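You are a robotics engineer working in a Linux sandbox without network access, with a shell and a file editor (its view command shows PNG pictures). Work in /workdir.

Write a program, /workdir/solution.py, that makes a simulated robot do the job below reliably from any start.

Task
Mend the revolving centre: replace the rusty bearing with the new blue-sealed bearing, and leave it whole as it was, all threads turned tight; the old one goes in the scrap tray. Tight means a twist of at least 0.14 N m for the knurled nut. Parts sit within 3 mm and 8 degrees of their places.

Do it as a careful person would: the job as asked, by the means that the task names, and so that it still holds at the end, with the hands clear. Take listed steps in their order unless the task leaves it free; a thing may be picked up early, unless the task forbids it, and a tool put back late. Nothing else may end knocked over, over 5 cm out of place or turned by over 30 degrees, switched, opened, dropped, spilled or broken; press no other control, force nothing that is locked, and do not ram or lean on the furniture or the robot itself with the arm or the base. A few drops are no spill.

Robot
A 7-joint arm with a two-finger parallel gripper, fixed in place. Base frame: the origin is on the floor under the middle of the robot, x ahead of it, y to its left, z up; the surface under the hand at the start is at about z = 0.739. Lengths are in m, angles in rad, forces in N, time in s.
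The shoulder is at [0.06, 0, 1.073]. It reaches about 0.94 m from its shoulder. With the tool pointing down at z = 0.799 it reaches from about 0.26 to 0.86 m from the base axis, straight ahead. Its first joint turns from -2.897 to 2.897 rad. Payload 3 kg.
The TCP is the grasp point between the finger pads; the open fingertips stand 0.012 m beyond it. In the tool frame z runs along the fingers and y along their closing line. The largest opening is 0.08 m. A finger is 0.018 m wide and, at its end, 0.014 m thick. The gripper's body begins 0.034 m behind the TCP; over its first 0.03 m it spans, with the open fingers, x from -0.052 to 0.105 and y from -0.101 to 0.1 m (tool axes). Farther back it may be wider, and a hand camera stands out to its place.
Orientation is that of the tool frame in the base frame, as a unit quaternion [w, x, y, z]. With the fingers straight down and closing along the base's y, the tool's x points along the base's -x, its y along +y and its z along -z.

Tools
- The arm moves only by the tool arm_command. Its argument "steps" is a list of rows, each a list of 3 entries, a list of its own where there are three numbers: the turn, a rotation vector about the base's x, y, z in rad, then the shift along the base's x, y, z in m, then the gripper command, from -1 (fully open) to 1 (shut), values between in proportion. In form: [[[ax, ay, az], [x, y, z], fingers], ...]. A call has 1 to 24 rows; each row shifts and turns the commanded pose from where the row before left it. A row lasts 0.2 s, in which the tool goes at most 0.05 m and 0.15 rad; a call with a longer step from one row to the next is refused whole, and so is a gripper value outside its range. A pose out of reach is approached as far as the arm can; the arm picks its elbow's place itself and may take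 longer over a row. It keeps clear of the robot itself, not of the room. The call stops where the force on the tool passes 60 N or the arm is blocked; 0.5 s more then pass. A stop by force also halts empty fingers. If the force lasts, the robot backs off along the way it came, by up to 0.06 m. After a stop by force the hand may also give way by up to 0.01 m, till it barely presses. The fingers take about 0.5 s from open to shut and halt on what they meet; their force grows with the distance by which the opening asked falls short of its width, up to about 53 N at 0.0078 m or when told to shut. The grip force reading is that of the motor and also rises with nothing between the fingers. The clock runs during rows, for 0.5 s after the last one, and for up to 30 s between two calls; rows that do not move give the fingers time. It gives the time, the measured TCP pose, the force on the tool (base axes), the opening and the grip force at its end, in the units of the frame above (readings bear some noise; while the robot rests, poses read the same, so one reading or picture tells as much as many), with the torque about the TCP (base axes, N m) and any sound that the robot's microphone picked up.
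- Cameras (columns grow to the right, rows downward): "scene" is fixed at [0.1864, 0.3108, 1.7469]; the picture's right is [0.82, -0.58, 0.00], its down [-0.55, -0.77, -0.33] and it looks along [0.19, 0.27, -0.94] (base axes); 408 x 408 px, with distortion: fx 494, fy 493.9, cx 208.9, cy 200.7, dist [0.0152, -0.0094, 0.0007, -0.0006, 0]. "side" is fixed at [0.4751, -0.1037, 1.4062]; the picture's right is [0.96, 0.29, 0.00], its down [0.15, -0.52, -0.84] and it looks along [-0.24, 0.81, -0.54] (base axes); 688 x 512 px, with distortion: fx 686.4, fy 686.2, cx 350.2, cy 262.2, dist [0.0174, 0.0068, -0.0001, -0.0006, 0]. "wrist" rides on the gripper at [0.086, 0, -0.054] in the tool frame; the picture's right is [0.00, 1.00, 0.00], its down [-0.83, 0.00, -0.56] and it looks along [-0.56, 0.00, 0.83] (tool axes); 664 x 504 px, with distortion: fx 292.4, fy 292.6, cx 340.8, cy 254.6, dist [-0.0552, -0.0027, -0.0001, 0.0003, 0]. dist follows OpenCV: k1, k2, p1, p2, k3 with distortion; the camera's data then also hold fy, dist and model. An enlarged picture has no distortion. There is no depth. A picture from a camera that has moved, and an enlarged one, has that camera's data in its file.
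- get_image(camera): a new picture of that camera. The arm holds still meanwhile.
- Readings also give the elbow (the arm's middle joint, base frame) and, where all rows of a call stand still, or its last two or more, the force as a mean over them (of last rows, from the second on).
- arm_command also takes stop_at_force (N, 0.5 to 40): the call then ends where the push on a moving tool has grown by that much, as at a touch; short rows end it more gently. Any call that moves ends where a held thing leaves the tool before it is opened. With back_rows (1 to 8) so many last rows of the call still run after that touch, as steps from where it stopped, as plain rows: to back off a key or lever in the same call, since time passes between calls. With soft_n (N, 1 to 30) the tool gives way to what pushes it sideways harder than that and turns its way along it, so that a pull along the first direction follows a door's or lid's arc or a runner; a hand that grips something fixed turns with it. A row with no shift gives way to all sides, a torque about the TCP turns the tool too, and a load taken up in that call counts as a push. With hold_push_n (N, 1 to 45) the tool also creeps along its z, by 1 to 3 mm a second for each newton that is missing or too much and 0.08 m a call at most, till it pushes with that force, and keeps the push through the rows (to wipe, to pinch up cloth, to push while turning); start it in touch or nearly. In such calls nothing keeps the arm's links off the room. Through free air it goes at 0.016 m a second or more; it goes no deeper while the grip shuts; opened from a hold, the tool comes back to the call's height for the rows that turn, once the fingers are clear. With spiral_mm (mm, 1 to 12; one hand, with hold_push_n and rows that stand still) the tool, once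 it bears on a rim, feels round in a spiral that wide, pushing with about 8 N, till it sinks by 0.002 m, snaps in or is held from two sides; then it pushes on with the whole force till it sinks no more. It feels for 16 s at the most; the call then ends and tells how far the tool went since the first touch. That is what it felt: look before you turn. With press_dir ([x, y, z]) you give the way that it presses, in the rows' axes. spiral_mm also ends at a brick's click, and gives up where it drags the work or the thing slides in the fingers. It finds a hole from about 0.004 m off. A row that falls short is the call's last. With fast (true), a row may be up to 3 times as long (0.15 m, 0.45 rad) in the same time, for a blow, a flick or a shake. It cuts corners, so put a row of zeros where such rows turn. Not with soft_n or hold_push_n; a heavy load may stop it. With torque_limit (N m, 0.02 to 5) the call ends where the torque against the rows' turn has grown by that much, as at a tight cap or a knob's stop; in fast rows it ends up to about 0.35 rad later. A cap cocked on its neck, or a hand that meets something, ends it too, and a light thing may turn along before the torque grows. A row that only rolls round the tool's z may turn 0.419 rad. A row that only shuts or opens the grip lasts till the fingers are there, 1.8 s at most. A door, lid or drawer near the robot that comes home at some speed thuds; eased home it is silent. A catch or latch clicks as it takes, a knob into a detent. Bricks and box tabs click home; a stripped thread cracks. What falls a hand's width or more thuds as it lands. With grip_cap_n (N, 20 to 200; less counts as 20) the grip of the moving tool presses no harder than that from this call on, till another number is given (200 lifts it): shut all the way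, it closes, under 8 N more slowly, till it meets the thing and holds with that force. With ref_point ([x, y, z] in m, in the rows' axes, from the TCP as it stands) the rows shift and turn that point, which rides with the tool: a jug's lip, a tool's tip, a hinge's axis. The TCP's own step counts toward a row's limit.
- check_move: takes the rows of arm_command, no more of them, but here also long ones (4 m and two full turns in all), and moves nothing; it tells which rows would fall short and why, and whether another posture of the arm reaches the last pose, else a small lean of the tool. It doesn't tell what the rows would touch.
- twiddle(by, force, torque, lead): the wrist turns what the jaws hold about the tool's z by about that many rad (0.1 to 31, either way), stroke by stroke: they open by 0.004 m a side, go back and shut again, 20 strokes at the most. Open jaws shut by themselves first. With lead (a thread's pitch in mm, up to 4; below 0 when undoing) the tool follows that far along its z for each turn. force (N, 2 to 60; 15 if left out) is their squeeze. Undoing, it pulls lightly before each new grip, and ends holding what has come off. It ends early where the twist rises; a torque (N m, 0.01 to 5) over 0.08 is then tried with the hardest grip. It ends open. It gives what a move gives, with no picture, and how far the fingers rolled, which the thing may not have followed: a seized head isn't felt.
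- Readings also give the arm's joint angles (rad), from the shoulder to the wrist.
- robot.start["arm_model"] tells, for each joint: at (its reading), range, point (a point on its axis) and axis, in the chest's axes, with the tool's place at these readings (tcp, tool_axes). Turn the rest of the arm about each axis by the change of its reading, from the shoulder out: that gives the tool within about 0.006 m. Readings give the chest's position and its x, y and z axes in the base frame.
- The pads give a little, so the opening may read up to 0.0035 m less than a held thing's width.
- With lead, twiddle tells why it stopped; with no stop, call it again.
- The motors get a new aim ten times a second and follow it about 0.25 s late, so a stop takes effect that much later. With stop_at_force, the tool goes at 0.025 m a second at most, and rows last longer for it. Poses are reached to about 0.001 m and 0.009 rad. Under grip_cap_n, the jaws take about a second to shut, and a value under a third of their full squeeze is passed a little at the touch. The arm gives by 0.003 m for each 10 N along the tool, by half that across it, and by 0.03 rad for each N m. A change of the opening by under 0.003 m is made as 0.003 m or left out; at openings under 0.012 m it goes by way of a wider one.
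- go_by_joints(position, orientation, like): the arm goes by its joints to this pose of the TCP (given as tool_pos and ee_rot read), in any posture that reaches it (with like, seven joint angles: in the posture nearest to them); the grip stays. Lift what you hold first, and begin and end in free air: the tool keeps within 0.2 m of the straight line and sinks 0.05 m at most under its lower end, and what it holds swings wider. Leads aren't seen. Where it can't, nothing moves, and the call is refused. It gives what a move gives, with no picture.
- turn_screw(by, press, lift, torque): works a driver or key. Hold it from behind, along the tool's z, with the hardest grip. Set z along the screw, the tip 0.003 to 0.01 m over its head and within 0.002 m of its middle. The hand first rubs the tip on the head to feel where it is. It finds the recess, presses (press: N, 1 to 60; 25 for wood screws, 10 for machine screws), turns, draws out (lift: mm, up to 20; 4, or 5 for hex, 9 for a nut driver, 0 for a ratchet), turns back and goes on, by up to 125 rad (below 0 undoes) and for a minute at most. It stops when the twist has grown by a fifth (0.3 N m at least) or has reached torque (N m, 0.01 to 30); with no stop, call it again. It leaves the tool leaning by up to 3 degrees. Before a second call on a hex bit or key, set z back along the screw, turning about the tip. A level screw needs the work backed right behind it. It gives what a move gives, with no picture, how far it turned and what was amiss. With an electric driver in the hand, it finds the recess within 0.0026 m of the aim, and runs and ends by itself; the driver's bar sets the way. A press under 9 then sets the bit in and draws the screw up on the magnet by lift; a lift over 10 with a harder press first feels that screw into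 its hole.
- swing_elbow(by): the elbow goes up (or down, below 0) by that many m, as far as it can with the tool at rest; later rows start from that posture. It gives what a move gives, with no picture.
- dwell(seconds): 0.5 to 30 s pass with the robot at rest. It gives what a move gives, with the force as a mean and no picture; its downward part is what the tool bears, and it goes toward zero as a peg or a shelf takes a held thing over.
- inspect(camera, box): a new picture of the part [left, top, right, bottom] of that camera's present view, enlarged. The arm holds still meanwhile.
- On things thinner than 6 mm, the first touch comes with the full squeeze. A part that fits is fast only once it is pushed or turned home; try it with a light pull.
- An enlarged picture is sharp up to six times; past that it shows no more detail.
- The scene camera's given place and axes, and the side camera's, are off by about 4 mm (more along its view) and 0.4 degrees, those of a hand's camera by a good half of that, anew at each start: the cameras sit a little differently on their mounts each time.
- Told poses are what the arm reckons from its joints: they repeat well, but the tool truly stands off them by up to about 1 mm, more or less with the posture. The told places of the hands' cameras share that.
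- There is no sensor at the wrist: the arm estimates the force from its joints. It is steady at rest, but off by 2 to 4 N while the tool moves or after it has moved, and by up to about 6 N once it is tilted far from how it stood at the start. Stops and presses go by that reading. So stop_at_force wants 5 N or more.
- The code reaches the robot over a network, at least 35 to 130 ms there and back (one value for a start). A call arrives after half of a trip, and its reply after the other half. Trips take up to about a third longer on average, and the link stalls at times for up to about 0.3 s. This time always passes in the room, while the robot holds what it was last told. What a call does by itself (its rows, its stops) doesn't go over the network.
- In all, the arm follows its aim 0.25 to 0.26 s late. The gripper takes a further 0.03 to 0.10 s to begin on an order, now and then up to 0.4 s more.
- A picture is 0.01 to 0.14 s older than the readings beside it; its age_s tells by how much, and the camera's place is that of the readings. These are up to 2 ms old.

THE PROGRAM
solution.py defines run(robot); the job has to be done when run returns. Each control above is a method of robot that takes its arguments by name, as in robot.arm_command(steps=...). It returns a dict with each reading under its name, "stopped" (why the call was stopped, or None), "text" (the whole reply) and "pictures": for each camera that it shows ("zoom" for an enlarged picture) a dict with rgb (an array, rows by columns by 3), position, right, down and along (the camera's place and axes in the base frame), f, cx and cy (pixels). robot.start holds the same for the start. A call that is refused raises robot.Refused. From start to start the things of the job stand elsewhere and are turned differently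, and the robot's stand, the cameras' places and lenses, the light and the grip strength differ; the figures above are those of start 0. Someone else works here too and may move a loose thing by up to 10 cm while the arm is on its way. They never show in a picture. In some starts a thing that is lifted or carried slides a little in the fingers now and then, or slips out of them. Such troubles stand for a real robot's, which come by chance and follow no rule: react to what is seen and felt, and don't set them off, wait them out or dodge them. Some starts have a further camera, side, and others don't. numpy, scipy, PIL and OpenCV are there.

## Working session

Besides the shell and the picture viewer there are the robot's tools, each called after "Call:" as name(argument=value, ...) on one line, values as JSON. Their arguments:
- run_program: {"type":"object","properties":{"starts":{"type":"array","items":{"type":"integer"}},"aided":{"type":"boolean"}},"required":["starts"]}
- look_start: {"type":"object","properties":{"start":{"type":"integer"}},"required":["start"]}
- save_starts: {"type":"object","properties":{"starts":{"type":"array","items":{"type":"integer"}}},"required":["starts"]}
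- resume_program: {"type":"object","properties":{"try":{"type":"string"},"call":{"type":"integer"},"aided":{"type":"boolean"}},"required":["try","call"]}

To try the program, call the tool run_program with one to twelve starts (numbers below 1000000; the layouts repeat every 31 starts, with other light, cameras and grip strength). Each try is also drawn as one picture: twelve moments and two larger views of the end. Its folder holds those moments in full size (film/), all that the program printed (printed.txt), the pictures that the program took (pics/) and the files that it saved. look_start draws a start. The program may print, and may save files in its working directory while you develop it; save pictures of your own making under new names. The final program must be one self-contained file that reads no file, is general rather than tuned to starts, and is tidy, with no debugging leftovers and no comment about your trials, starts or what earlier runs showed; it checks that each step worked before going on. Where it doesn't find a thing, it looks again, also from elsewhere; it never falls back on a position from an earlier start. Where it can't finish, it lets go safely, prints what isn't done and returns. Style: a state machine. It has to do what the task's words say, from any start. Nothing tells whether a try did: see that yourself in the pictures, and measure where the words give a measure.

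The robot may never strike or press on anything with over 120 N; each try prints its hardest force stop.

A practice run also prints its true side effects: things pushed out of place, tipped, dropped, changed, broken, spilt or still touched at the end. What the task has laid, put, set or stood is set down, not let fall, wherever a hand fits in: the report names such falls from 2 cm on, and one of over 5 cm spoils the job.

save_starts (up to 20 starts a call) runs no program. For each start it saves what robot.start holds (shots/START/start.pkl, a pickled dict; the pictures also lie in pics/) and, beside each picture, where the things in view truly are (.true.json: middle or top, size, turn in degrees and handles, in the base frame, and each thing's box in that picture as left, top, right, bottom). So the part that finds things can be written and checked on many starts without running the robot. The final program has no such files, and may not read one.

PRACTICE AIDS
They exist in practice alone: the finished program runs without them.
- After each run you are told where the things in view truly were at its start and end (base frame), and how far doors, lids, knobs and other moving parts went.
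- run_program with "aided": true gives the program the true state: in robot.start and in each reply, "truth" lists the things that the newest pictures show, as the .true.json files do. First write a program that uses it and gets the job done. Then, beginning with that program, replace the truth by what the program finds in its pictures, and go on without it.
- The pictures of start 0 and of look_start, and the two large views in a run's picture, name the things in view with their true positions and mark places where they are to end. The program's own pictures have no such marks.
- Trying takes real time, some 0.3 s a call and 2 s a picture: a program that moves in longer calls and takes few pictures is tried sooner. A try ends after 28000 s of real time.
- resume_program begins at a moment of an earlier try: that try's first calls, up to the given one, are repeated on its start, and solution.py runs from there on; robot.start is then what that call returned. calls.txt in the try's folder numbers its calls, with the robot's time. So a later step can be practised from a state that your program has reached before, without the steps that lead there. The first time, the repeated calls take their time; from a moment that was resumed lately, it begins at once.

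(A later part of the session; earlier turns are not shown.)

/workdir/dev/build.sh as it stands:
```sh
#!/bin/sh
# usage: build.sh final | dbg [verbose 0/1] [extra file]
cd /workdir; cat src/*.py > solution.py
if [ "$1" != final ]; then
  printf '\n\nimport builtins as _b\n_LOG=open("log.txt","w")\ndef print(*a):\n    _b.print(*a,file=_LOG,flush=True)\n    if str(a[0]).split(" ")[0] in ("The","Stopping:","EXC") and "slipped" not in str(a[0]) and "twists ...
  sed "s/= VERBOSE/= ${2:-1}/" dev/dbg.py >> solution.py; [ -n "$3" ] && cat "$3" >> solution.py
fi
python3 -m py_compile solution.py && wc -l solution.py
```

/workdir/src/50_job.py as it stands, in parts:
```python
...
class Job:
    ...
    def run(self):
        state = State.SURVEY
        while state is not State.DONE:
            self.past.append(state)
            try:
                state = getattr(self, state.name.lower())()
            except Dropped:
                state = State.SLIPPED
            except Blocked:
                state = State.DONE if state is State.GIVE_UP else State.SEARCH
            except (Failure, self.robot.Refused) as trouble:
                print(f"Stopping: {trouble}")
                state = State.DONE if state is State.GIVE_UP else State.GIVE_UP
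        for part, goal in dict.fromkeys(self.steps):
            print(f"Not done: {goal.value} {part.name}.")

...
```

```bash
cd /workdir && cat src/10_shapes.py src/20_vision.py
```

```text
# ------------------------------------------------------------------------------------------ shapes

class Turned:
    """A body of revolution about z, with its origin in the middle of its foot.

    outline: (radius, z) of the outside from foot to top. circles: (radius, z) of the edges that show.
    """

    def __init__(self, outline, circles=(), bore=0.0):
        self.outline = np.array(outline, float) * MM
        self.circles = np.array(circles, float) * MM
        self.bore = bore * MM
        self.shaft_end = -np.inf
        self.radius, self.height = self.outline.max(0)
        self.middle = self.height / 2 * UP
        self.size = np.hypot(self.radius, self.height / 2)

    def on_shaft(self, end):
        """The same body with a shaft in its bore up to this z, which hides some of it."""
        shape = copy(self)
        shape.shaft_end = end
        return shape

    def hulls(self):
        return [np.vstack([r * circle(20) + z * UP for r, z in self.outline])]

    def radius_at(self, z):
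        return np.interp(z, self.outline[:, 1], self.outline[:, 0], 0, 0)

    def holds(self, points, skin=0.08 * MM):
        r, z = length(points[..., :2]), points[..., 2]
        outer = np.minimum(self.radius_at(z - skin), self.radius_at(z + skin))
        shaft = (r < self.bore - MM) & (z < self.shaft_end)
        return (r < outer - skin) & (r > self.bore + skin) | shaft

    def distance(self, points):
        """Distance from the outside; the bore counts as filled."""
        r, z = length(points[:, :2]), points[:, 2]
        profile = np.vstack([(0, 0), self.outline, (0, self.height)])
        side = np.diff(profile, axis=0)
        offset = np.c_[r, z][:, None] - profile[:-1]
        share = np.clip(np.sum(offset * side, -1) / np.sum(side * side, -1), 0, 1)
        return length(offset - share[..., None] * side).min(1) * np.where(r < self.radius_at(z), -1, 1)

    def contour(self, eye):
        """Points and directions of the edges that can be seen from the eye."""
        points, directions = [], []
        for r, z in self.circles:
            out = circle(int(2.5 * r / MM) + 16)
            points.append(r * out + z * UP)
            directions.append(np.cross(UP, out))
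        for (r0, z0), (r1, z1) in zip(self.outline, self.outline[1:]):
            if z1 - z0 < 3 * MM:
                continue
            cosine = (r0 + (r1 - r0) / (z1 - z0) * (eye[2] - z0)) / (length(eye[:2]) + 1e-9)
            for side in (-1, 1) if abs(cosine) < 1 else ():
                out = heading(np.arctan2(eye[1], eye[0]) + side * np.arccos(cosine))
                line = np.linspace(r0 * out + z0 * UP, r1 * out + z1 * UP, int((z1 - z0) / (2 * MM)) + 2)
                points.append(line[1:-1])
                directions.append(unit(line[2:] - line[:-2]))
        points, directions = np.vstack(points), np.vstack(directions)
        steps = np.geomspace(0.7 * MM, 70 * MM, 22)[:, None, None]
        seen = ~self.holds(points + steps * unit(eye - points)).any(0)
        return points[seen], directions[seen]


class Boxes:
    """A body made of boxes, each given by its lowest and its highest corner."""

    def __init__(self, *boxes):
        self.boxes = np.array(boxes, float) * MM

    def hulls(self):
        return [np.array(list(product(*box.T))) for box in self.boxes]

    def distance(self, points):
        beyond = np.maximum(self.boxes[:, 0] - points[:, None], points[:, None] - self.boxes[:, 1])
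        return (length(np.maximum(beyond, 0)) + np.minimum(beyond.max(-1), 0)).min(1)

    def surface(self, spacing):
        faces = []
        for low, high in self.boxes:
            lines = [np.linspace(a, b, int((b - a) / spacing) + 2) for a, b in zip(low, high)]
            points = np.array(list(product(*lines)))
            faces.append(points[(np.isclose(points, low) | np.isclose(points, high)).any(1)])
        return np.vstack(faces)


class Wire:
    """Straight edges, each given by its two ends."""

    def __init__(self, edges):
        lines = [np.linspace(a, b, 16) for a, b in edges]
        self.points = np.vstack([line[1:-1] for line in lines])
        self.directions = np.vstack([unit(line[2:] - line[:-2]) for line in lines])

    def contour(self, eye):
        return self.points, self.directions


def ring(radius, bore, height, seal=(), chamfer=0.65):
    """A chamfered ring, alike on both faces; seal: the radii of further circles on them."""
    outline = [(radius - chamfer, 0), (radius, chamfer), (radius, height - chamfer), (radius - chamfer, height)]
    inside = [(bore, chamfer), (bore, height - chamfer)]
    return Turned(outline, outline + inside + list(product(seal, (0, height))), bore + chamfer)


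# seat: height of the part's foot over the table when it is fitted. free: the height at which it is
# clear of that seat. grip: height of the TCP over its foot, and width: its width, in a straight grip.
Part = namedtuple("Part", "name shape seat free grip width")

HEAD = Part("head", Turned([(26.3, 0), (27, 0.7), (27, 40), (19, 57.2), (11, 57.21), (11, 63), (1, 80.7)],
                           [(27, 0.7), (19, 57.2), (11, 57.21)]), 67 * MM, 80 * MM, 70 * MM, 22 * MM)
NUT = Part("knurled nut", ring(12.65, 6.05, 12, [6.75], 0.7), 105 * MM, 111 * MM, 14.5 * MM, 26 * MM)
RED = Part("red-sealed bearing", ring(16, 7.55, 10, (14.2, 9.5)), 95 * MM, 106 * MM, 11 * MM, 32 * MM)
SPACER = Part("spacer", ring(14, 10.1, 16), 79 * MM, 96 * MM, 14.5 * MM, 28 * MM)
RUSTY = Part("rusty bearing", ring(21, 10.1, 12, (18.4, 12.7)), 67 * MM, 96 * MM, 14.5 * MM, 42 * MM)
BLUE = RUSTY._replace(name="blue-sealed bearing")

SPINDLE = Turned([(27, 0), (27, 62), (17, 62.1), (17, 67), (10, 67.1), (10, 94.5), (7.5, 94.6), (6, 113.2)])
FIXTURE = Boxes([(-60, -39, 0), (60, 39, 10)], [(-30, -28, 0), (30, 28, 40)],
                [(-53, -33, 0), (53, 33, 18)], [(-7, -36, 0), (7, 36, 33)])
TRAY_WALLS = Boxes([(-74, -59, 3), (-63, 59, 35)], [(63, -59, 3), (74, 59, 35)],
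                   [(-74, -59, 3), (74, -48, 35)], [(-74, 48, 3), (74, 59, 35)])
TRAY_HULL = np.vstack(Boxes([(-68, -53, 0), (68, 53, 6)], [(-75, -60, 33), (75, 60, 35)]).hulls())
TRAY_FLOOR = 6 * MM

# The leaflet is described in the plane of its sheet, which leans back from the middle of its foot.
LEAFLET = Boxes([(-213, -2, -5), (213, 300, 2)])
LEAFLET_SHEET = Pose(2 * MM * UP, turn([np.radians(62), 0, 0]))
LEAFLET_GREENS = [LEAFLET_SHEET(np.c_[outline, np.zeros(4)] * MM) for outline in (
    [(49, 14), (151, 14), (151, 81), (49, 81)], [(-137, 24), (-85, 13), (-67, 31), (-115, 43)],
    [(-189, 203), (-128, 189), (-108, 211), (-162, 227)])]
LEAFLET_DISC = LEAFLET_SHEET(([100, 47.5, 0] + 23.5 * circle(16)) * MM)

# The hand in the tool frame. A finger's y counts from the face of its pad.
FINGERTIP = 12.2 * MM
FINGER = Boxes([(-9, 0, -6), (9, 14.5, 12.2)], [(-10, 8, -14), (10, 21, -6)], [(-10.5, 12, -34), (10.5, 28, -14)])
PALM = Boxes([(-22, -101, -64), (22, 101, -34)])
HAND_BACK = Boxes([(-30, -101, -100), (30, 101, -64)], [(-52, -20, -90), (-20, 20, -40)],
                  [(20, -8, -92), (70, 8, -56)], [(70, -15, -85), (105, 15, -42)],
                  [(-43, -43, -260), (43, 43, -100)], [(0, -80, -145), (80, 0, -108)])
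PAD_EDGES = np.array([[(9, 1, 9.35), (9, 13, 9.35)], [(9, 9.45, 9), (9, 9.45, -5)], [(9, 14.3, 9), (9, 14.3, -5)],
                      [(8, 8.25, -5.7), (-8, 8.25, -5.7)], [(-9, 0.5, -5.55), (-9, 8, -5.55)]]) * MM
FINGER_POINTS = FINGER.surface(5 * MM)
BODY_POINTS = np.vstack([PALM.surface(8 * MM), HAND_BACK.surface(11 * MM)])


def both_fingers(points, opening):
    """Points of one finger, placed on the two fingers at this opening."""
    points = np.asarray(points) + [0, opening / 2, 0]
    return np.concatenate([points, points * [1, -1, 1]])


# ------------------------------------------------------------------------------------------ vision

Fit = namedtuple("Fit", "pose score")
GOOD_FIT = 0.5      # share of a shape's edges, of whatever direction, that has to show in the picture
SURE_FIT = 0.65
LOOSE = [0.01, 0.01, 0.01, 0.2, 0.2, 0.0]   # slack of a fit that may slide and tilt
NEAR_BY = grid(0.015, 0.015, 0.009)


class View:
    """An enlarged picture (these have no distortion) with its camera."""

    EDGE_TURN = 12.0    # pixels that count as much as half a radian between two edges
    DIRECTIONS = 12

    def __init__(self, picture):
        self.rgb = np.asarray(picture["rgb"], np.float32)
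        self.camera = Pose(picture["position"], np.array([picture[k] for k in ("right", "down", "along")], float).T)
        self.f = picture["f"]
        self.middle = np.array([picture["cx"], picture["cy"]])
        self.hidden = np.zeros(self.rgb.shape[:2], bool)
        self.tool = None
        self._edges = None

    def project(self, points):
        local = self.camera.local(points)
        return self.middle + self.f * local[..., :2] / np.maximum(local[..., 2:], 0.01)

    def on_level(self, pixel, z):
        """Where the ray through a pixel reaches the height z."""
        ray = self.camera.R @ np.r_[(pixel - self.middle) / self.f, 1]
        return self.camera.p + ray * (z - self.camera.p[2]) / min(ray[2], -0.05)

    def scale(self, point):
        """Pixels per metre at a point."""
        return self.f / max(self.camera.local(point)[2], 0.01)

    def silhouette(self, hulls, pose, margin=0):
        """Mask of convex solids, widened by so many pixels."""
        mask = np.zeros(self.hidden.shape, np.uint8)
        for points in hulls:
            outline = cv2.convexHull(np.round(self.project(pose(points)) * 8).astype(np.int32))
            cv2.fillConvexPoly(mask, outline, 1, shift=3)
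        return cv2.dilate(mask, np.ones((2 * margin + 1,) * 2, np.uint8)) > 0

    def lookup(self, image, points):
        """The image's values where these points appear; zero outside the picture."""
        u, v = np.moveaxis(np.round(self.project(points)).astype(int), -1, 0)
        inside = (u >= 0) & (v >= 0) & (u < image.shape[1]) & (v < image.shape[0])
        return inside * image[v * inside, u * inside]

    def gradient(self, blur):
        image = cv2.GaussianBlur(np.sqrt(self.rgb + 10), (0, 0), blur)
        gx, gy = (cv2.Sobel(image, cv2.CV_32F, *order) for order in ((1, 0), (0, 1)))
        strongest = np.argmax(gx * gx + gy * gy, 2)[..., None]
        return [100 * np.take_along_axis(g, strongest, 2)[..., 0] for g in (gx, gy)]

    def edge_key(self, pixels, normals):
        x, y = normals.T
        return np.c_[pixels, self.EDGE_TURN * np.c_[x * x - y * y, 2 * x * y]]

    @property
    def edges(self):
        """Search tree over the picture's edge points and their directions."""
        if self._edges is None:
            gx, gy = self.gradient(1.3)
            floor = max(30.0, 4 * np.percentile(np.hypot(gx, gy), 30))
            found = cv2.Canny(gx.astype(np.int16), gy.astype(np.int16), floor, 1.8 * floor, L2gradient=True)
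            v, u = np.nonzero((found > 0) & ~self.hidden)
            keys = self.edge_key(np.c_[u, v], unit(np.c_[gx[v, u], gy[v, u]]))
            self._edges = cKDTree(np.vstack([keys, np.zeros(4)]))
        return self._edges

    def direction(self, keys):
        return np.arctan2(keys[:, 3], keys[:, 2]) / (2 * np.pi) * self.DIRECTIONS

    def nearness(self, width):
        """For each edge direction a map that is 1 on such edges and 0 from width pixels away."""
        u, v = self.edges.data[:, :2].astype(int).T
        maps = []
        for k in range(self.DIRECTIONS):
            like = (self.direction(self.edges.data) - k + 1) % self.DIRECTIONS < 2
            blank = np.ones(self.hidden.shape, np.uint8)
            blank[v[like], u[like]] = 0
            distance = np.minimum(cv2.distanceTransform(blank, cv2.DIST_L2, 3), width)
            maps.append(np.pad(1 - (distance[1:-1, 1:-1] / width) ** 2, 1))
        return np.array(maps)

    def trace(self, shape, pose):
        """A shape's visible edge points: in space, in the picture, and their normals there."""
        points, directions = shape.contour(pose.local(self.camera.p))
        ahead, points = pose(points + 1e-4 * directions), pose(points)
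        pixels, seen = self.project(points), self.lookup(~self.hidden, points)
        normals = unit(self.project(ahead) - pixels)[:, ::-1] * [1, -1]
        return points[seen], pixels[seen], normals[seen]

    def coloured(self, colour):
        """Mask of what is red, green or blue, compared with the bulk of the picture."""
        r, g, b = np.moveaxis(np.log(cv2.GaussianBlur(self.rgb, (0, 0), 0.8) + 8), 2, 0)
        plain = ~self.hidden & (abs(r - g) < 0.35) & (g >= np.percentile(g, 30))
        red, blue = (c - g - np.median(np.r_[(c - g)[plain], 0]) for c in (r, b))
        masks = {"red": red > 0.45, "green": (red < -0.17) & (blue < 0.35), "blue": (blue > 0.35) & (red < 0)}
        return masks[colour] & ~self.hidden

    def blobs(self, mask, z, smallest, largest):
        """Middles, at the height z, of the mask's patches whose extent lies in the given range."""
        mask = cv2.morphologyEx(mask.astype(np.uint8), cv2.MORPH_CLOSE, np.ones((3, 3)))
        spots = []
        for outline in cv2.findContours(mask, cv2.RETR_LIST, cv2.CHAIN_APPROX_SIMPLE)[0]:
            pixel, radius = cv2.minEnclosingCircle(outline)
            spot = self.on_level(np.array(pixel), z)
            if cv2.contourArea(outline, oriented=True) < 0 and smallest < 2 * radius / self.scale(spot) < largest:
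                spots.append(spot)
        return spots


def refine(shape, view, pose, slack):
    """Draw a shape onto the nearest edges. slack: how far it may go along and about its own axes."""
    start = pose
    for width in np.r_[np.geomspace(1.5, 0.25, 9), [0.25] * 3] * MM:
        points, pixels, normals = view.trace(shape, pose)
        sigma = max(1.5, width * view.scale(pose.p))
        distance, index = view.edges.query(view.edge_key(pixels, normals))
        gap = np.sum((view.edges.data[index, :2] - pixels) * normals, 1) / sigma
        weight = np.exp(-0.5 * gap ** 2) * (distance < 2 * sigma + 2)
        along = np.stack([np.sum((view.project(points + 1e-5 * axis) - pixels) * normals, 1) / 1e-5
                          for axis in pose.R.T], 1)
        slope = np.c_[along, np.cross(pose.local(points), along)] / sigma
        gone = np.r_[(pose.p - start.p) @ pose.R, turn_vector(start.R.T @ pose.R)]
        stiffness = 1 / np.maximum(slack, 1e-6) ** 2
        step = np.linalg.solve(slope.T * weight @ slope + np.diag(stiffness), slope.T * weight @ gap - stiffness * gone)
        pose = pose @ Pose(step[:3], turn(step[3:]))
    return Fit(pose, eigvalsh(normals.T * weight @ normals, normals.T @ normals + np.eye(2))[0])


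def match(shape, view, guesses, shifts, slack):
    """Best fit of a shape's edges among the guessed poses, each tried with all the given shifts."""
    nearness = view.nearness(1.2 * MM * view.scale(guesses[0].p) + 1)
    trials = []
    for guess in guesses:
        points, pixels, normals = view.trace(shape, guess)
        some = slice(None, None, len(points) // 80 + 1)
        k = np.round(view.direction(view.edge_key(pixels, normals)[some])).astype(int) % view.DIRECTIONS
        u, v = np.moveaxis(np.round(view.project(points[some] + shifts[:, None])).astype(int), -1, 0)
        total = nearness[k, v.clip(0, nearness.shape[1] - 1), u.clip(0, nearness.shape[2] - 1)].sum(1)
        for _ in range(4):
            best = np.argmax(total)
            trials.append(Fit(guess.shifted(shifts[best]), total[best] / max(len(k), 30)))
            total[length(shifts - shifts[best]) < 2.5 * MM] = -1
    trials.sort(key=lambda trial: -trial.score)
    return max((refine(shape, view, trial.pose, slack) for trial in trials[:10]), key=lambda fit: fit.score)


def match_colour(view, mask, hulls, guesses, covers=()):
    """Slide and turn a body on the table till its silhouette, less what covers it, lies on the mask."""
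    def moved(guess, x):
        return guess.turned(turn(x[2] * 0.15 * UP), guess(hulls[0].mean(0))).shifted(x * 0.01 * FLAT)

    def overlap(pose):
        shown = view.silhouette(hulls, pose) & ~view.silhouette(covers, pose)
        near = mask & view.silhouette(hulls, pose, int(0.012 * view.scale(pose.p)) + 1)
        whole = max(np.count_nonzero(shown & ~view.hidden | near), 0.4 * np.count_nonzero(shown), 200)
        return np.count_nonzero(shown & mask) / whole

    fits = []
    for guess in sorted(guesses, key=overlap)[-3:]:
        best = minimize(lambda x: -overlap(moved(guess, x)), np.zeros(3), method="Nelder-Mead",
                        options={"initial_simplex": np.eye(4, 3), "xatol": 0.03, "fatol": 0.002})
        fits.append(Fit(moved(guess, best.x), -best.fun))
    return max(fits, key=lambda fit: fit.score, default=Fit(None, 0.0))


class Eyes:
    """Takes enlarged pictures. The hand camera's place is corrected by where it sees the finger pads."""

    def __init__(self, robot, arm):
        self.robot, self.arm = robot, arm
        self.lenses = {name: robot.start["pictures"][name] for name in ("scene", "wrist")}
        self.mount = arm.pose.inverse() @ View(self.lenses["wrist"]).camera
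        self.offset = np.zeros(3)

    def box(self, camera, point, radius):
        """The part of the camera's picture that holds a ball, or None if that is out of sight."""
        lens = View(self.lenses[camera])
        size = np.array(lens.hidden.shape[::-1])
        if point is None:
            return [0, 0, *size.tolist()]
        if camera == "wrist":
            lens.camera = self.arm.pose @ self.mount.shifted(self.offset)
        rim = point + radius * circle(12) @ swing(UP, unit(lens.camera.p - point)).T
        pixels = np.clip(lens.project(rim) - lens.middle, -1.5 * lens.f, 1.5 * lens.f)
        bend = self.lenses[camera].get("dist", [0.0])[0] * (length(pixels) / lens.f) ** 2
        pixels = np.clip(lens.middle + pixels * (1 + bend[:, None]), 0, size).astype(int)
        return np.r_[pixels.min(0), pixels.max(0)].tolist() if np.ptp(pixels, axis=0).min() >= 16 else None

    def look(self, point=None, radius=None, camera="wrist"):
        """A picture of a ball round the point, else of all that the camera sees."""
        box = self.box(camera, point, radius) or self.box(camera, None, None)
        view = View(self.robot.inspect(camera=camera, box=box)["pictures"]["zoom"])
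        if camera == "wrist":
            view.tool = view.camera @ self.mount.inverse()
            view.camera = view.camera.shifted(view.tool.R @ self.offset)
            hand = [*both_fingers(FINGER.hulls(), self.arm.opening), *PALM.hulls()]
            view.hidden = view.silhouette(hand, view.tool, 2)
        return view

    def calibrate(self):
        self.offset = np.zeros(3)
        view = self.look(self.arm.pose.p, self.arm.opening / 2 + 0.018)
        view.hidden[:] = False
        pads = Wire(both_fingers(PAD_EDGES, self.arm.opening))
        fit = match(pads, view, [view.tool], grid(0.012, 0.012, 0.012), [0.01] * 3 + [0] * 3)
        self.offset = -view.tool.local(fit.pose.p)
        return fit.score > 0.55
```

```bash
cd /workdir && cat src/40_bench.py
```

```text
# ------------------------------------------------------------------------------------------- bench

Grasp = namedtuple("Grasp", "pose width opening")
OVER_PARTS = 0.1    # height of the TCP at which the fingers clear any part that stands on the table


class Bench:
    """What is known about the things on the table, and the plans that follow from it."""

    def __init__(self):
        self.fixture = None     # the origin lies on the table, under the spindle
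        self.tray = None
        self.leaflet = None
        self.places = {}        # poses of the parts that are neither held nor lost
        self.bare_table = []    # views, each with its mask of bare table
        self.too_far = []       # poses that the arm has failed to reach

    @property
    def table(self):
        return self.fixture.p[2]

    def things(self, but=None):
        things = [(FIXTURE, self.fixture), (SPINDLE, self.fixture), (TRAY_WALLS, self.tray),
                  (LEAFLET, self.leaflet and self.leaflet @ LEAFLET_SHEET)]
        things += [(part.shape, pose) for part, pose in self.places.items() if part is not but]
        return [(shape, pose) for shape, pose in things if pose is not None]

    def on_spindle(self, part, pose):
        offset = pose.p - self.fixture.p
        centred = length(offset[:2]) < 0.45 * part.shape.radius
        return centred and pose.tilt < 0.6 and part.seat - 6 * MM < offset[2] < 120 * MM

    def shape_at(self, part, pose):
        """A part's shape, with the spindle in it if that is where it is."""
        if self.on_spindle(part, pose):
            return part.shape.on_shaft(self.table + SPINDLE.height - pose.p[2])
        return part.shape

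    def on_seat(self, part, pose):
        """Whether a part sits square on the spindle, at the start of its seat or farther down."""
        return self.on_spindle(part, pose) and pose.tilt < 0.1 and pose.p[2] < self.table + part.free + 1.5 * MM

    def in_tray(self, part, pose):
        x, y, z = self.tray.local(pose(part.shape.middle))
        return abs(x) < 0.05 and abs(y) < 0.035 and z < 0.02 and pose.tilt < 0.15

    def landing(self, part, pose):
        """Where a part comes to rest if it falls straight down."""
        if length((pose.p - self.fixture.p)[:2]) < 8 * MM:
            rest = part.seat if part in (HEAD, SPACER) else min(part.free, pose.p[2] - self.table)
            return Pose(self.fixture.p + rest * UP)
        return Pose(pose.p * FLAT + self.table * UP)

    def distance(self, points, but=None):
        """Distance of each point from the nearest thing, one part left aside."""
        return np.min([shape.distance(pose.local(points)) for shape, pose in self.things(but)], 0)

    def possible(self, part, pose):
        """Whether a part can rest like this: on the spindle, on the table or against a thing, but not in one."""
        middle = pose(part.shape.middle)
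        lowest = pose(part.shape.hulls()[0])[:, 2].min() - self.table
        if length((pose.p - self.fixture.p)[:2]) < 0.015:
            return self.on_spindle(part, pose)
        others = np.array([place(other.shape.middle) for other, place in self.places.items() if other is not part])
        if len(others) and part.shape.distance(pose.local(others)).min() < 0:
            return False
        gap = self.distance(middle[None], but=part)[0]
        return gap > -5 * MM and (abs(lowest) < 0.015 or 0 < lowest < 0.08 and gap < part.shape.size + 0.005)

    def room(self, hand, opening, but=None):
        """Clearance of the hand's body, which is known less well, or of its fingers if that is less."""
        body = hand(BODY_POINTS)
        fingers = self.distance(hand(both_fingers(FINGER_POINTS, opening)), but).min()
        above = body[:, 2].min() - self.table - 4 * MM
        if min(fingers, above) < 0:
            return min(fingers, above)
        return min(fingers, above, self.distance(body, but).min() - 4 * MM)

    def reachable(self, hand):
        return within_reach(hand) and not any(
            length((hand.p - pose.p)[:2]) < 0.01 and length(turn_vector(hand.R @ pose.R.T)) < 0.08
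            for pose in self.too_far)

    def way(self, start, goal, opening, load=()):
        """The lowest way between two poses that passes over everything; load: points that the hand holds."""
        points = np.vstack([BODY_POINTS[::2], both_fingers(FINGER_POINTS, opening), *load])
        level = min(start.p[2], goal.p[2])
        if length((goal.p - start.p)[:2]) > 0.05:
            level = max(level, self.table + OVER_PARTS)
        if length((goal.p - start.p)[:2]) > 5 * MM or length(turn_vector(goal.R @ start.R.T)) > 0.06:
            while level < self.table + 0.24 and any(
                    self.distance(pose(points)).min() < 5 * MM or pose(points)[:, 2].min() < self.table + 5 * MM
                    for pose in between(start.raised_to(level), goal.raised_to(level), 0.012)):
                level += 8 * MM
        return [start.raised_to(level), goal.raised_to(level), goal]

    def map_table(self, view):
        """Note where a view shows bare table: the smooth patch that reaches round the fixture."""
        steep = np.hypot(*view.gradient(1.0))
        smooth = (steep < max(60.0, 6 * np.percentile(steep, 25))) & ~view.hidden
        smooth = cv2.erode(smooth.astype(np.uint8), None)
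        _, labels, stats, _ = cv2.connectedComponentsWithStats(smooth, connectivity=4)
        around = self.fixture.p + grid(0.25, 0.25, 0, 0.01)
        largest = 1 + np.argsort(-stats[1:, cv2.CC_STAT_AREA])[:5]
        bare = labels == max(largest, key=lambda label: view.lookup(labels == label, around).sum())
        bare = cv2.morphologyEx(bare.astype(np.uint8), cv2.MORPH_CLOSE, np.ones((7, 7))) > 0
        self.bare_table.append((view, bare))

    def strays(self, part):
        """Places where the last view of the table shows edges of all directions that no other thing accounts for."""
        view, bare = self.bare_table[-1]
        table = bare.astype(np.uint8)
        odd = (cv2.fillConvexPoly(table, cv2.convexHull(cv2.findNonZero(table)), 1) > 0) & ~view.hidden
        for shape, pose in self.things(but=part):
            odd &= ~view.silhouette(shape.hulls(), pose, 3)
        gx, gy = view.gradient(1.0)
        weight, blur = odd / (gx * gx + gy * gy + 300 ** 2), 0.6 * part.shape.size * view.scale(self.fixture.p)
        xx, xy, yy = (cv2.GaussianBlur(weight * g, (0, 0), blur) for g in (gx * gx, gx * gy, gy * gy))
        spots = self.fixture.p + grid(0.7, 0.7, 0, 6 * MM) + part.shape.size / 2 * UP
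        strength = view.lookup((xx + yy) / 2 - np.hypot((xx - yy) / 2, xy), spots)
        for _ in range(6):
            if strength.max() > 0.02:
                spot = spots[np.argmax(strength)]
                strength[length(spots - spot) < 0.03] = 0
                yield spot

    def nooks(self):
        """Places in the tray and round the fixture, where a part doesn't stand out from the table."""
        return [*self.tray(np.array(list(product((-35, 0, 35), (-18, 18), [12]))) * MM),
                *self.fixture(([65, 55, 0] * circle(10) + 15 * UP) * MM)]

    def viewpoints(self, part, pose):
        """Poses of the hand from which its camera sees a part from near by."""
        top = pose(part.shape.middle) * FLAT + pose(part.shape.hulls()[0])[:, 2].max() * UP
        if self.on_spindle(part, pose):
            over = self.fixture.p * FLAT + max(top[2] + 0.025, self.table + SPINDLE.height + 0.02) * UP
            yield from (hand_pose(over, roll) for roll in (0.0, 1.0, -1.0))
            return
        for roll in (0.0, 1.0, -1.0, 2.0, 2.9):
            hands = (hand_pose(top + rise * UP - back * heading(azimuth(top)), roll)
                     for rise, back in product((0.035, 0.07, 0.11, 0.17), (0, 0.03, 0.06, 0.09, 0.13, -0.05))
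                     if abs(back) < rise)
            hand = next((hand for hand in hands if self.reachable(hand) and self.room(hand, WIDE_OPEN) > 0.012), None)
            if hand:
                yield hand

    def grasps(self, part, pose):
        """Ways to take a loose part across its diameter, as (cost, pose of the hand, width)."""
        lowest = pose(part.shape.hulls()[0])[:, 2].min()
        middle = pose(0.035 * UP if part is HEAD else part.shape.middle)
        if pose.tilt < 0.1:
            rolls = np.arange(ROLL_RANGE[0], ROLL_RANGE[1] + 0.3, 0.2)
        else:
            along = np.arctan2(pose.axis[1], pose.axis[0]) - azimuth(middle)
            rolls = wrap(along + np.array([0, np.pi]), np.mean(ROLL_RANGE))
        for roll, lean, aside in product(rolls, np.arange(-7, 8) * 0.1, (0, 4 * MM, -4 * MM)):
            hand = hand_pose(middle, roll, lean)
            pitch = np.arctan2(pose.axis @ hand.R[:, 0], -pose.axis @ hand.axis)
            width, depth = part.width, part.grip - pose.local(middle)[2]
            if part is not HEAD:
                pitch = wrap(2 * pitch) / 2
            elif abs(pitch) > 0.08:
                width, depth = 2 * part.shape.radius, 7 * MM
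            over_floor = (9 * MM * abs(np.sin(lean)) + aside * np.sin(lean) + lowest + MM - middle[2]) / np.cos(lean)
            depth = max(depth, FINGERTIP + over_floor)
            cost = (pitch if pitch > 0 else -1.7 * pitch) + 0.03 * abs(roll) + 60 * abs(aside)
            yield cost, hand @ Pose([-aside, 0, -depth]), width

    def plan_grasp(self, part):
        """The squarest grasp that has room, or None."""
        pose = self.places[part]
        if self.on_spindle(part, pose) and pose.tilt < 0.1:
            return Grasp(hand_pose(pose(part.grip * UP)), part.width, part.width + 0.014)
        best, lowest_cost = None, np.inf
        for cost, hand, width in sorted(self.grasps(part, pose), key=lambda grasp: grasp[0]):
            if cost >= lowest_cost:
                break
            if not self.reachable(hand) or part.shape.distance(pose.local(hand(BODY_POINTS))).min() < 2 * MM:
                continue
            for play, penalty in ((0.016, 0.0), (0.007, 0.05)):
                room = self.room(hand, width + play, part)
                total = cost + penalty + 40 * max(0.0, 8 * MM - room)
                if room > 0.5 * MM and total < lowest_cost:
                    best, lowest_cost = Grasp(hand, width, width + play), total
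        return best

    def plan_drag(self, part, opening):
        """A pose of the hand with the edge of a fingertip in a part's bore, and a shift to more room."""
        pose = self.places[part]
        middle = pose(part.shape.middle)
        top = middle + UP / max(2 * np.cos(pose.tilt) / part.shape.height, np.sin(pose.tilt) / part.shape.radius)
        edge = np.array([9 * MM, opening / 2 + 7 * MM, -FINGERTIP])
        hooks = [hand_pose(top, roll, lean) @ Pose(edge * [np.sign(lean), side, 1])
                 for roll, lean, side in product(np.arange(*ROLL_RANGE, 0.2), (-0.35, -0.22, 0.22, 0.35), (-1, 1))]

        def room(hand):
            return min(self.room(hand, opening, part), 0.01) if self.reachable(hand) else -1.0

        def ease(shift):
            gaps = self.distance(np.linspace(middle, middle + shift, 6), part)
            if gaps[1:].min() < min(gaps[0], part.shape.radius):
                return -1.0
            return min(gaps[-1], 0.08) - max(0.0, length((middle + shift - SHOULDER)[:2]) - 0.76)

        hooks = sorted((hook for hook in hooks if room(hook) > MM), key=room, reverse=True)
        shifts = [shift for shift in (*0.05 * circle(16), *0.025 * circle(16)) if ease(shift) > ease(0 * shift)]
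        return next(((hook, shift) for shift, hook in product(sorted(shifts, key=ease, reverse=True), hooks[:20])
                     if all(room(hook.shifted(share * shift)) > MM for share in (1, 0.66, 0.33))), None)

    def bare_share(self, spots, radius):
        """For each spot, how much of the table round it has been seen bare."""
        patch = spots[:, None] + radius * np.vstack([circle(16), 0.5 * circle(8), np.zeros(3)])
        return np.any([view.lookup(mask, patch) for view, mask in self.bare_table], 0).mean(1)

    def parking_spots(self, part, near):
        """Free places on the table where the hand can work from any side, near and roomy ones first."""
        spots = self.fixture.p + grid(0.4, 0.4, 0, 0.02)
        reach = length((spots - SHOULDER)[:, :2])
        free = (self.bare_share(spots, 0.05) == 1) & (0.45 < reach) & (reach < 0.73)
        free &= (length(spots - self.fixture.p) > 0.145) & (azimuth(spots.T) < MAST[0] - 0.15)
        free &= self.distance(spots + 0.01 * UP) > part.shape.radius + 0.045
        for other, pose in self.places.items():
            if HEAD in (part, other):
                free &= length((spots - pose.p)[:, :2]) > 0.15
        if part is HEAD:
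            free &= length(spots - self.tray.p) > 0.16
        spots = spots[free]
        return spots[np.argsort(length((spots - near)[:, :2]) - 0.3 * self.bare_share(spots, 0.2))]

    def plan_set_down(self, part, hold, opening, spots, roll):
        """A pose of the hand that rests the held part, as upright as it can, on one of the spots."""
        pitch = np.arctan2(hold.axis[0], -hold.axis[2])
        rolls = sorted(np.r_[roll, np.arange(*ROLL_RANGE, 0.3)], key=lambda r: abs(r - roll))
        for lean in np.linspace(pitch, 0, int(abs(pitch) / 0.08) + 1):
            for spot, r in product(spots, rolls):
                hand = hand_pose(spot, r, lean)
                held = hand @ hold
                rim = min(held(part.shape.hulls()[0]), key=lambda point: point[2])
                righted = held.turned(swing(held.axis, UP), rim)
                if 0.72 < held.axis[2] < 0.99 and part.shape.distance(righted.local(hand(BODY_POINTS))).min() < 0:
                    break
                hand = hand.shifted(spot - held(part.shape.middle) * FLAT - rim * UP)
                tips = hand(both_fingers(FINGER_POINTS, opening))[:, 2].min()
                hand = hand.shifted(max(0.0, spot[2] - tips) * UP)
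                if hand(BODY_POINTS)[:, 2].min() < self.table + 5 * MM:
                    break
                if self.reachable(hand) and self.room(hand.shifted(4 * MM * UP), opening) > 3 * MM:
                    return hand
        return None
```

```bash
cd /workdir && sed -i 's/except (Failure, self.robot.Refused) as trouble:/except (Failure, ValueError, self.robot.Refused) as trouble:/' src/50_job.py && dev/build.sh final && grep -n "pickle\|open(\|builtins\|truth" solution.py; sed -n 275,312p src/50_job.py; python3 -m pyflakes solution.py 2>&1 | head; awk 'length>120' solution.py | head; cp solution.py /tmp/solution_final_a.py
```

```text
1482 solution.py

    def offer_up(self):
        """Bring the held part over the spindle, line it up, and lower it to the start of its seat."""
        part, arm = self.part, self.arm
        self.travel(self.lined_up(self.over_spindle()))
        if not (self.measure_hold() and self.held_square()):
            return State.SET_DOWN
        arm.move(self.lined_up(self.over_spindle() - 2 * MM))
        arm.settle()
        self.unloaded = arm.force
        arm.feel(self.lined_up(part.free - (1.5 * MM if part is NUT else 0)), 1.5 * MM if part is NUT else 3 * MM, 7)
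        return State.LET_GO if part is NUT else State.PRESS_HOME

    def press_home(self):
        self.work_along(self.part.seat)
        return State.LET_GO

    def run_down(self):
        """Spin the nut down its thread with a light grip, to a little short of its seat."""
        arm, bench = self.arm, self.bench
        height = bench.places[NUT].p[2] - bench.table
        arm.set_jaws(NUT.width + 0.012)
        self.hold = Pose(NUT.grip * UP, turn([0, np.pi, 0]))
        while height > NUT.seat + 0.35 * NUT_PITCH:
            stroke = min(np.ptp(ROLL_RANGE), ((height - NUT.seat) / NUT_PITCH - 0.25) * 2 * np.pi)
            arm.roll_to(ROLL_RANGE[1])
            arm.move(hand_pose(bench.fixture.p + (height + NUT.grip) * UP, ROLL_RANGE[1]))
            if not arm.shut(NUT.width, 5 * MM):
                break
            arm.move(arm.aim.shifted(-MM * UP))
            arm.roll_to(ROLL_RANGE[1] - stroke)
            arm.set_jaws(NUT.width + 0.012)
            height -= stroke / (2 * np.pi) * NUT_PITCH
        arm.roll_to(0.0)
        return State.LET_GO

    def tighten(self):
        """Turn the nut home. Then wind the wrist up against it, and measure the twist that letting go releases."""
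python3.13: No module named pyflakes
```

Call:
run_program(starts=[1024,1025,1026,1027,1028,1029,1030,1031,1032,1033,1034,1035], aided=false)

```text
start 1024: the program ran to its end; ended at 531 s after 368 calls; force stops 0; side effects: none; picture: runs/035_start1024/film.png
truly, at the start (base frame, m): blue-sealed bearing middle [0.606, 0.299, 0.75], turned 157.0 degrees; centre head middle [0.508, 0.579, 0.851], turned -56.0 degrees; scrap top [0.588, 0.463, 0.75], turned 20.0 degrees
truly, at the end (base frame, m): blue-sealed bearing middle [0.508, 0.579, 0.817], turned -149.0 degrees; centre head middle [0.508, 0.579, 0.851], turned -24.0 degrees; rusty bearing middle [0.589, 0.463, 0.756], turned -36.0 degrees; scrap top [0.588, 0.463, 0.75], turned 20.0 degrees; scrap tray middle [0.588, 0.463, 0.761], turned 20.0 degrees; centre leaflet middle [0.739, 0.627, 0.876], turned -53.0 degrees
The revolving centre is mended.

start 1025: the program ran to its end; ended at 627 s after 406 calls; force stops 0; side effects: none; picture: runs/035_start1025/film.png
truly, at the start (base frame, m): blue-sealed bearing middle [0.499, 0.701, 0.745], turned -61.0 degrees; centre head middle [0.486, 0.581, 0.847], turned -56.0 degrees; scrap top [0.688, 0.356, 0.745], turned -56.0 degrees
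truly, at the end (base frame, m): blue-sealed bearing middle [0.486, 0.581, 0.813], turned -75.0 degrees; centre head middle [0.486, 0.582, 0.847], turned -19.0 degrees; rusty bearing middle [0.69, 0.36, 0.751], turned -80.0 degrees; scrap top [0.688, 0.356, 0.745], turned -56.0 degrees; scrap tray middle [0.688, 0.356, 0.757], turned -56.0 degrees
The revolving centre is mended.

start 1026: the program ran to its end; ended at 547 s after 373 calls; force stops 0; side effects: none; picture: runs/035_start1026/film.png
truly, at the start (base frame, m): blue-sealed bearing middle [0.393, -0.476, 0.74], turned -43.0 degrees; centre head middle [0.625, -0.358, 0.842], turned -140.0 degrees; scrap top [0.458, -0.332, 0.74], turned -103.0 degrees; scrap tray middle [0.458, -0.332, 0.752], turned -103.0 degrees
truly, at the end (base frame, m): thrust washer middle [0.625, -0.358, 0.799], turned -140.0 degrees; blue-sealed bearing middle [0.625, -0.359, 0.808], turned -22.0 degrees; centre head middle [0.625, -0.359, 0.842], turned -106.0 degrees; rusty bearing middle [0.457, -0.33, 0.746], turned -145.0 degrees; scrap top [0.458, -0.332, 0.74], turned -103.0 degrees; scrap tray middle [0.458, -0.332, 0.752], turned -103.0 degrees
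The revolving centre is mended.

start 1027: the program ran to its end; ended at 541 s after 383 calls; force stops 0; side effects: none; picture: runs/035_start1027/film.png
truly, at the start (base frame, m): blue-sealed bearing middle [0.475, 0.527, 0.756], turned -157.0 degrees; centre head middle [0.422, 0.692, 0.857], turned -54.0 degrees; scrap top [0.631, 0.474, 0.756], turned -54.0 degrees
truly, at the end (base frame, m): blue-sealed bearing middle [0.422, 0.693, 0.823], turned -115.0 degrees; centre head middle [0.422, 0.692, 0.858], turned 10.0 degrees; rusty bearing middle [0.635, 0.479, 0.762], turned -76.0 degrees; scrap top [0.631, 0.474, 0.756], turned -54.0 degrees; scrap tray middle [0.631, 0.474, 0.767], turned -54.0 degrees
The revolving centre is mended.

start 1028: the program ran to its end; ended at 570 s after 407 calls; force stops 0; side effects: none; picture: runs/035_start1028/film.png
truly, at the start (base frame, m): blue-sealed bearing middle [0.36, 0.683, 0.743], turned -170.0 degrees; centre head middle [0.234, 0.767, 0.845], turned -40.0 degrees; scrap top [0.489, 0.605, 0.743], turned -40.0 degrees
truly, at the end (base frame, m): blue-sealed bearing middle [0.234, 0.767, 0.81], turned -128.0 degrees; centre head middle [0.234, 0.767, 0.845], turned 26.0 degrees; rusty bearing middle [0.493, 0.607, 0.749], turned -31.0 degrees; scrap top [0.489, 0.605, 0.743], turned -40.0 degrees; scrap tray middle [0.489, 0.605, 0.755], turned -40.0 degrees
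The spacer slipped out of the fingers.
The spacer slipped out of the fingers.
The revolving centre is mended.

start 1029: the program ran to its end; ended at 593 s after 390 calls; force stops 0; side effects: none; picture: runs/035_start1029/film.png
truly, at the start (base frame, m): blue-sealed bearing middle [0.507, 0.679, 0.745], turned 47.0 degrees; centre head middle [0.367, 0.689, 0.846], turned -49.0 degrees; scrap top [0.309, 0.554, 0.745], turned -118.0 degrees; scrap tray middle [0.309, 0.554, 0.756], turned -118.0 degrees
truly, at the end (base frame, m): thrust washer middle [0.367, 0.689, 0.803], turned -49.0 degrees; blue-sealed bearing middle [0.367, 0.689, 0.812], turned 56.0 degrees; centre head middle [0.367, 0.688, 0.846], turned 15.0 degrees; rusty bearing middle [0.31, 0.553, 0.751], turned -89.0 degrees; scrap top [0.309, 0.554, 0.745], turned -118.0 degrees; scrap tray middle [0.309, 0.554, 0.756], turned -118.0 degrees
The revolving centre is mended.

start 1030: the program ran to its end; ended at 583 s after 388 calls; force stops 0; side effects: none; picture: runs/035_start1030/film.png
truly, at the start (base frame, m): blue-sealed bearing middle [0.647, 0.337, 0.752], turned 20.0 degrees; centre head middle [0.598, 0.447, 0.853], turned -76.0 degrees; scrap top [0.482, 0.325, 0.752], turned -16.0 degrees; scrap tray middle [0.482, 0.325, 0.763], turned -16.0 degrees
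truly, at the end (base frame, m): thrust washer middle [0.598, 0.447, 0.81], turned -76.0 degrees; blue-sealed bearing middle [0.598, 0.447, 0.819], turned -4.0 degrees; centre head middle [0.598, 0.447, 0.853], turned -20.0 degrees; rusty bearing middle [0.483, 0.325, 0.758], turned -79.0 degrees; scrap top [0.482, 0.325, 0.752], turned -16.0 degrees; scrap tray middle [0.482, 0.325, 0.763], turned -16.0 degrees
The revolving centre is mended.

start 1031: the program ran to its end; ended at 520 s after 360 calls; force stops 0; side effects: none; picture: runs/035_start1031/film.png
truly, at the start (base frame, m): blue-sealed bearing middle [0.424, 0.691, 0.739], turned -31.0 degrees; centre head middle [0.335, 0.677, 0.841], turned -32.0 degrees; scrap top [0.609, 0.55, 0.739], turned -32.0 degrees
truly, at the end (base frame, m): blue-sealed bearing middle [0.335, 0.678, 0.806], turned 18.0 degrees; centre head middle [0.335, 0.677, 0.841], turned 30.0 degrees; rusty bearing middle [0.611, 0.55, 0.745], turned -24.0 degrees; scrap top [0.609, 0.55, 0.739], turned -32.0 degrees; scrap tray middle [0.609, 0.55, 0.751], turned -32.0 degrees
The revolving centre is mended.

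start 1032: the program ran to its end; ended at 571 s after 393 calls; force stops 0; side effects: none; picture: runs/035_start1032/film.png
truly, at the start (base frame, m): blue-sealed bearing middle [0.483, 0.502, 0.751], turned -134.0 degrees; centre head middle [0.452, 0.606, 0.852], turned -54.0 degrees; scrap top [0.553, 0.366, 0.751], turned 155.0 degrees
truly, at the end (base frame, m): blue-sealed bearing middle [0.452, 0.606, 0.818], turned -88.0 degrees; centre head middle [0.452, 0.606, 0.853], turned -23.0 degrees; rusty bearing middle [0.553, 0.366, 0.757], turned -43.0 degrees; scrap top [0.554, 0.366, 0.751], turned 155.0 degrees; scrap tray middle [0.554, 0.366, 0.762], turned 155.0 degrees; centre leaflet middle [0.671, 0.649, 0.878], turned -57.0 degrees
The knurled nut slipped out of the fingers.
The revolving centre is mended.

start 1033: the program ran to its end; ended at 532 s after 367 calls; force stops 0; side effects: none; picture: runs/035_start1033/film.png
truly, at the start (base frame, m): blue-sealed bearing middle [0.418, 0.422, 0.737], turned -34.0 degrees; centre head middle [0.454, 0.662, 0.839], turned -60.0 degrees; scrap top [0.562, 0.508, 0.737], turned 102.0 degrees
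truly, at the end (base frame, m): thrust washer middle [0.454, 0.662, 0.796], turned -60.0 degrees; blue-sealed bearing middle [0.455, 0.662, 0.804], turned -24.0 degrees; centre head middle [0.454, 0.662, 0.839], turned 3.0 degrees; rusty bearing middle [0.566, 0.508, 0.743], turned -74.0 degrees; scrap top [0.562, 0.508, 0.737], turned 102.0 degrees; scrap tray middle [0.562, 0.508, 0.749], turned 102.0 degrees
The revolving centre is mended.

start 1034: the program ran to its end; ended at 553 s after 381 calls; force stops 0; side effects: none; picture: runs/035_start1034/film.png
truly, at the start (base frame, m): blue-sealed bearing middle [0.499, 0.538, 0.749], turned 89.0 degrees; centre head middle [0.418, 0.608, 0.85], turned -53.0 degrees; scrap top [0.632, 0.394, 0.749], turned -53.0 degrees; scrap tray middle [0.632, 0.394, 0.76], turned -53.0 degrees
truly, at the end (base frame, m): blue-sealed bearing middle [0.418, 0.608, 0.816], turned 83.0 degrees; centre head middle [0.418, 0.609, 0.85], turned 10.0 degrees; rusty bearing middle [0.637, 0.398, 0.755], turned -46.0 degrees; scrap top [0.632, 0.394, 0.749], turned -53.0 degrees; scrap tray middle [0.632, 0.394, 0.76], turned -53.0 degrees
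The revolving centre is mended.

start 1035: the program ran to its end; ended at 519 s after 365 calls; force stops 0; side effects: none; picture: runs/035_start1035/film.png
truly, at the start (base frame, m): blue-sealed bearing middle [0.255, 0.653, 0.743], turned -156.0 degrees; centre head middle [0.252, 0.762, 0.844], turned -35.0 degrees; scrap top [0.52, 0.622, 0.743], turned -35.0 degrees
truly, at the end (base frame, m): blue-sealed bearing middle [0.251, 0.762, 0.81], turned -150.0 degrees; centre head middle [0.251, 0.762, 0.844], turned 28.0 degrees; rusty bearing middle [0.525, 0.626, 0.749], turned -27.0 degrees; scrap top [0.52, 0.622, 0.743], turned -35.0 degrees; scrap tray middle [0.52, 0.622, 0.754], turned -35.0 degrees
The revolving centre is mended.
```

```bash
cd /workdir; ls runs/035_start1028 runs/035_start1028/film
```

```text
runs/035_start1028:
calls.txt
film
film.png
pics
printed.txt
solution.py

runs/035_start1028/film:
00_0s.png
01_22s.png
02_55s.png
03_80s.png
04_104s.png
05_137s.png
06_183s.png
07_228s.png
08_283s.png
09_351s.png
10_457s.png
11_570s.png
```

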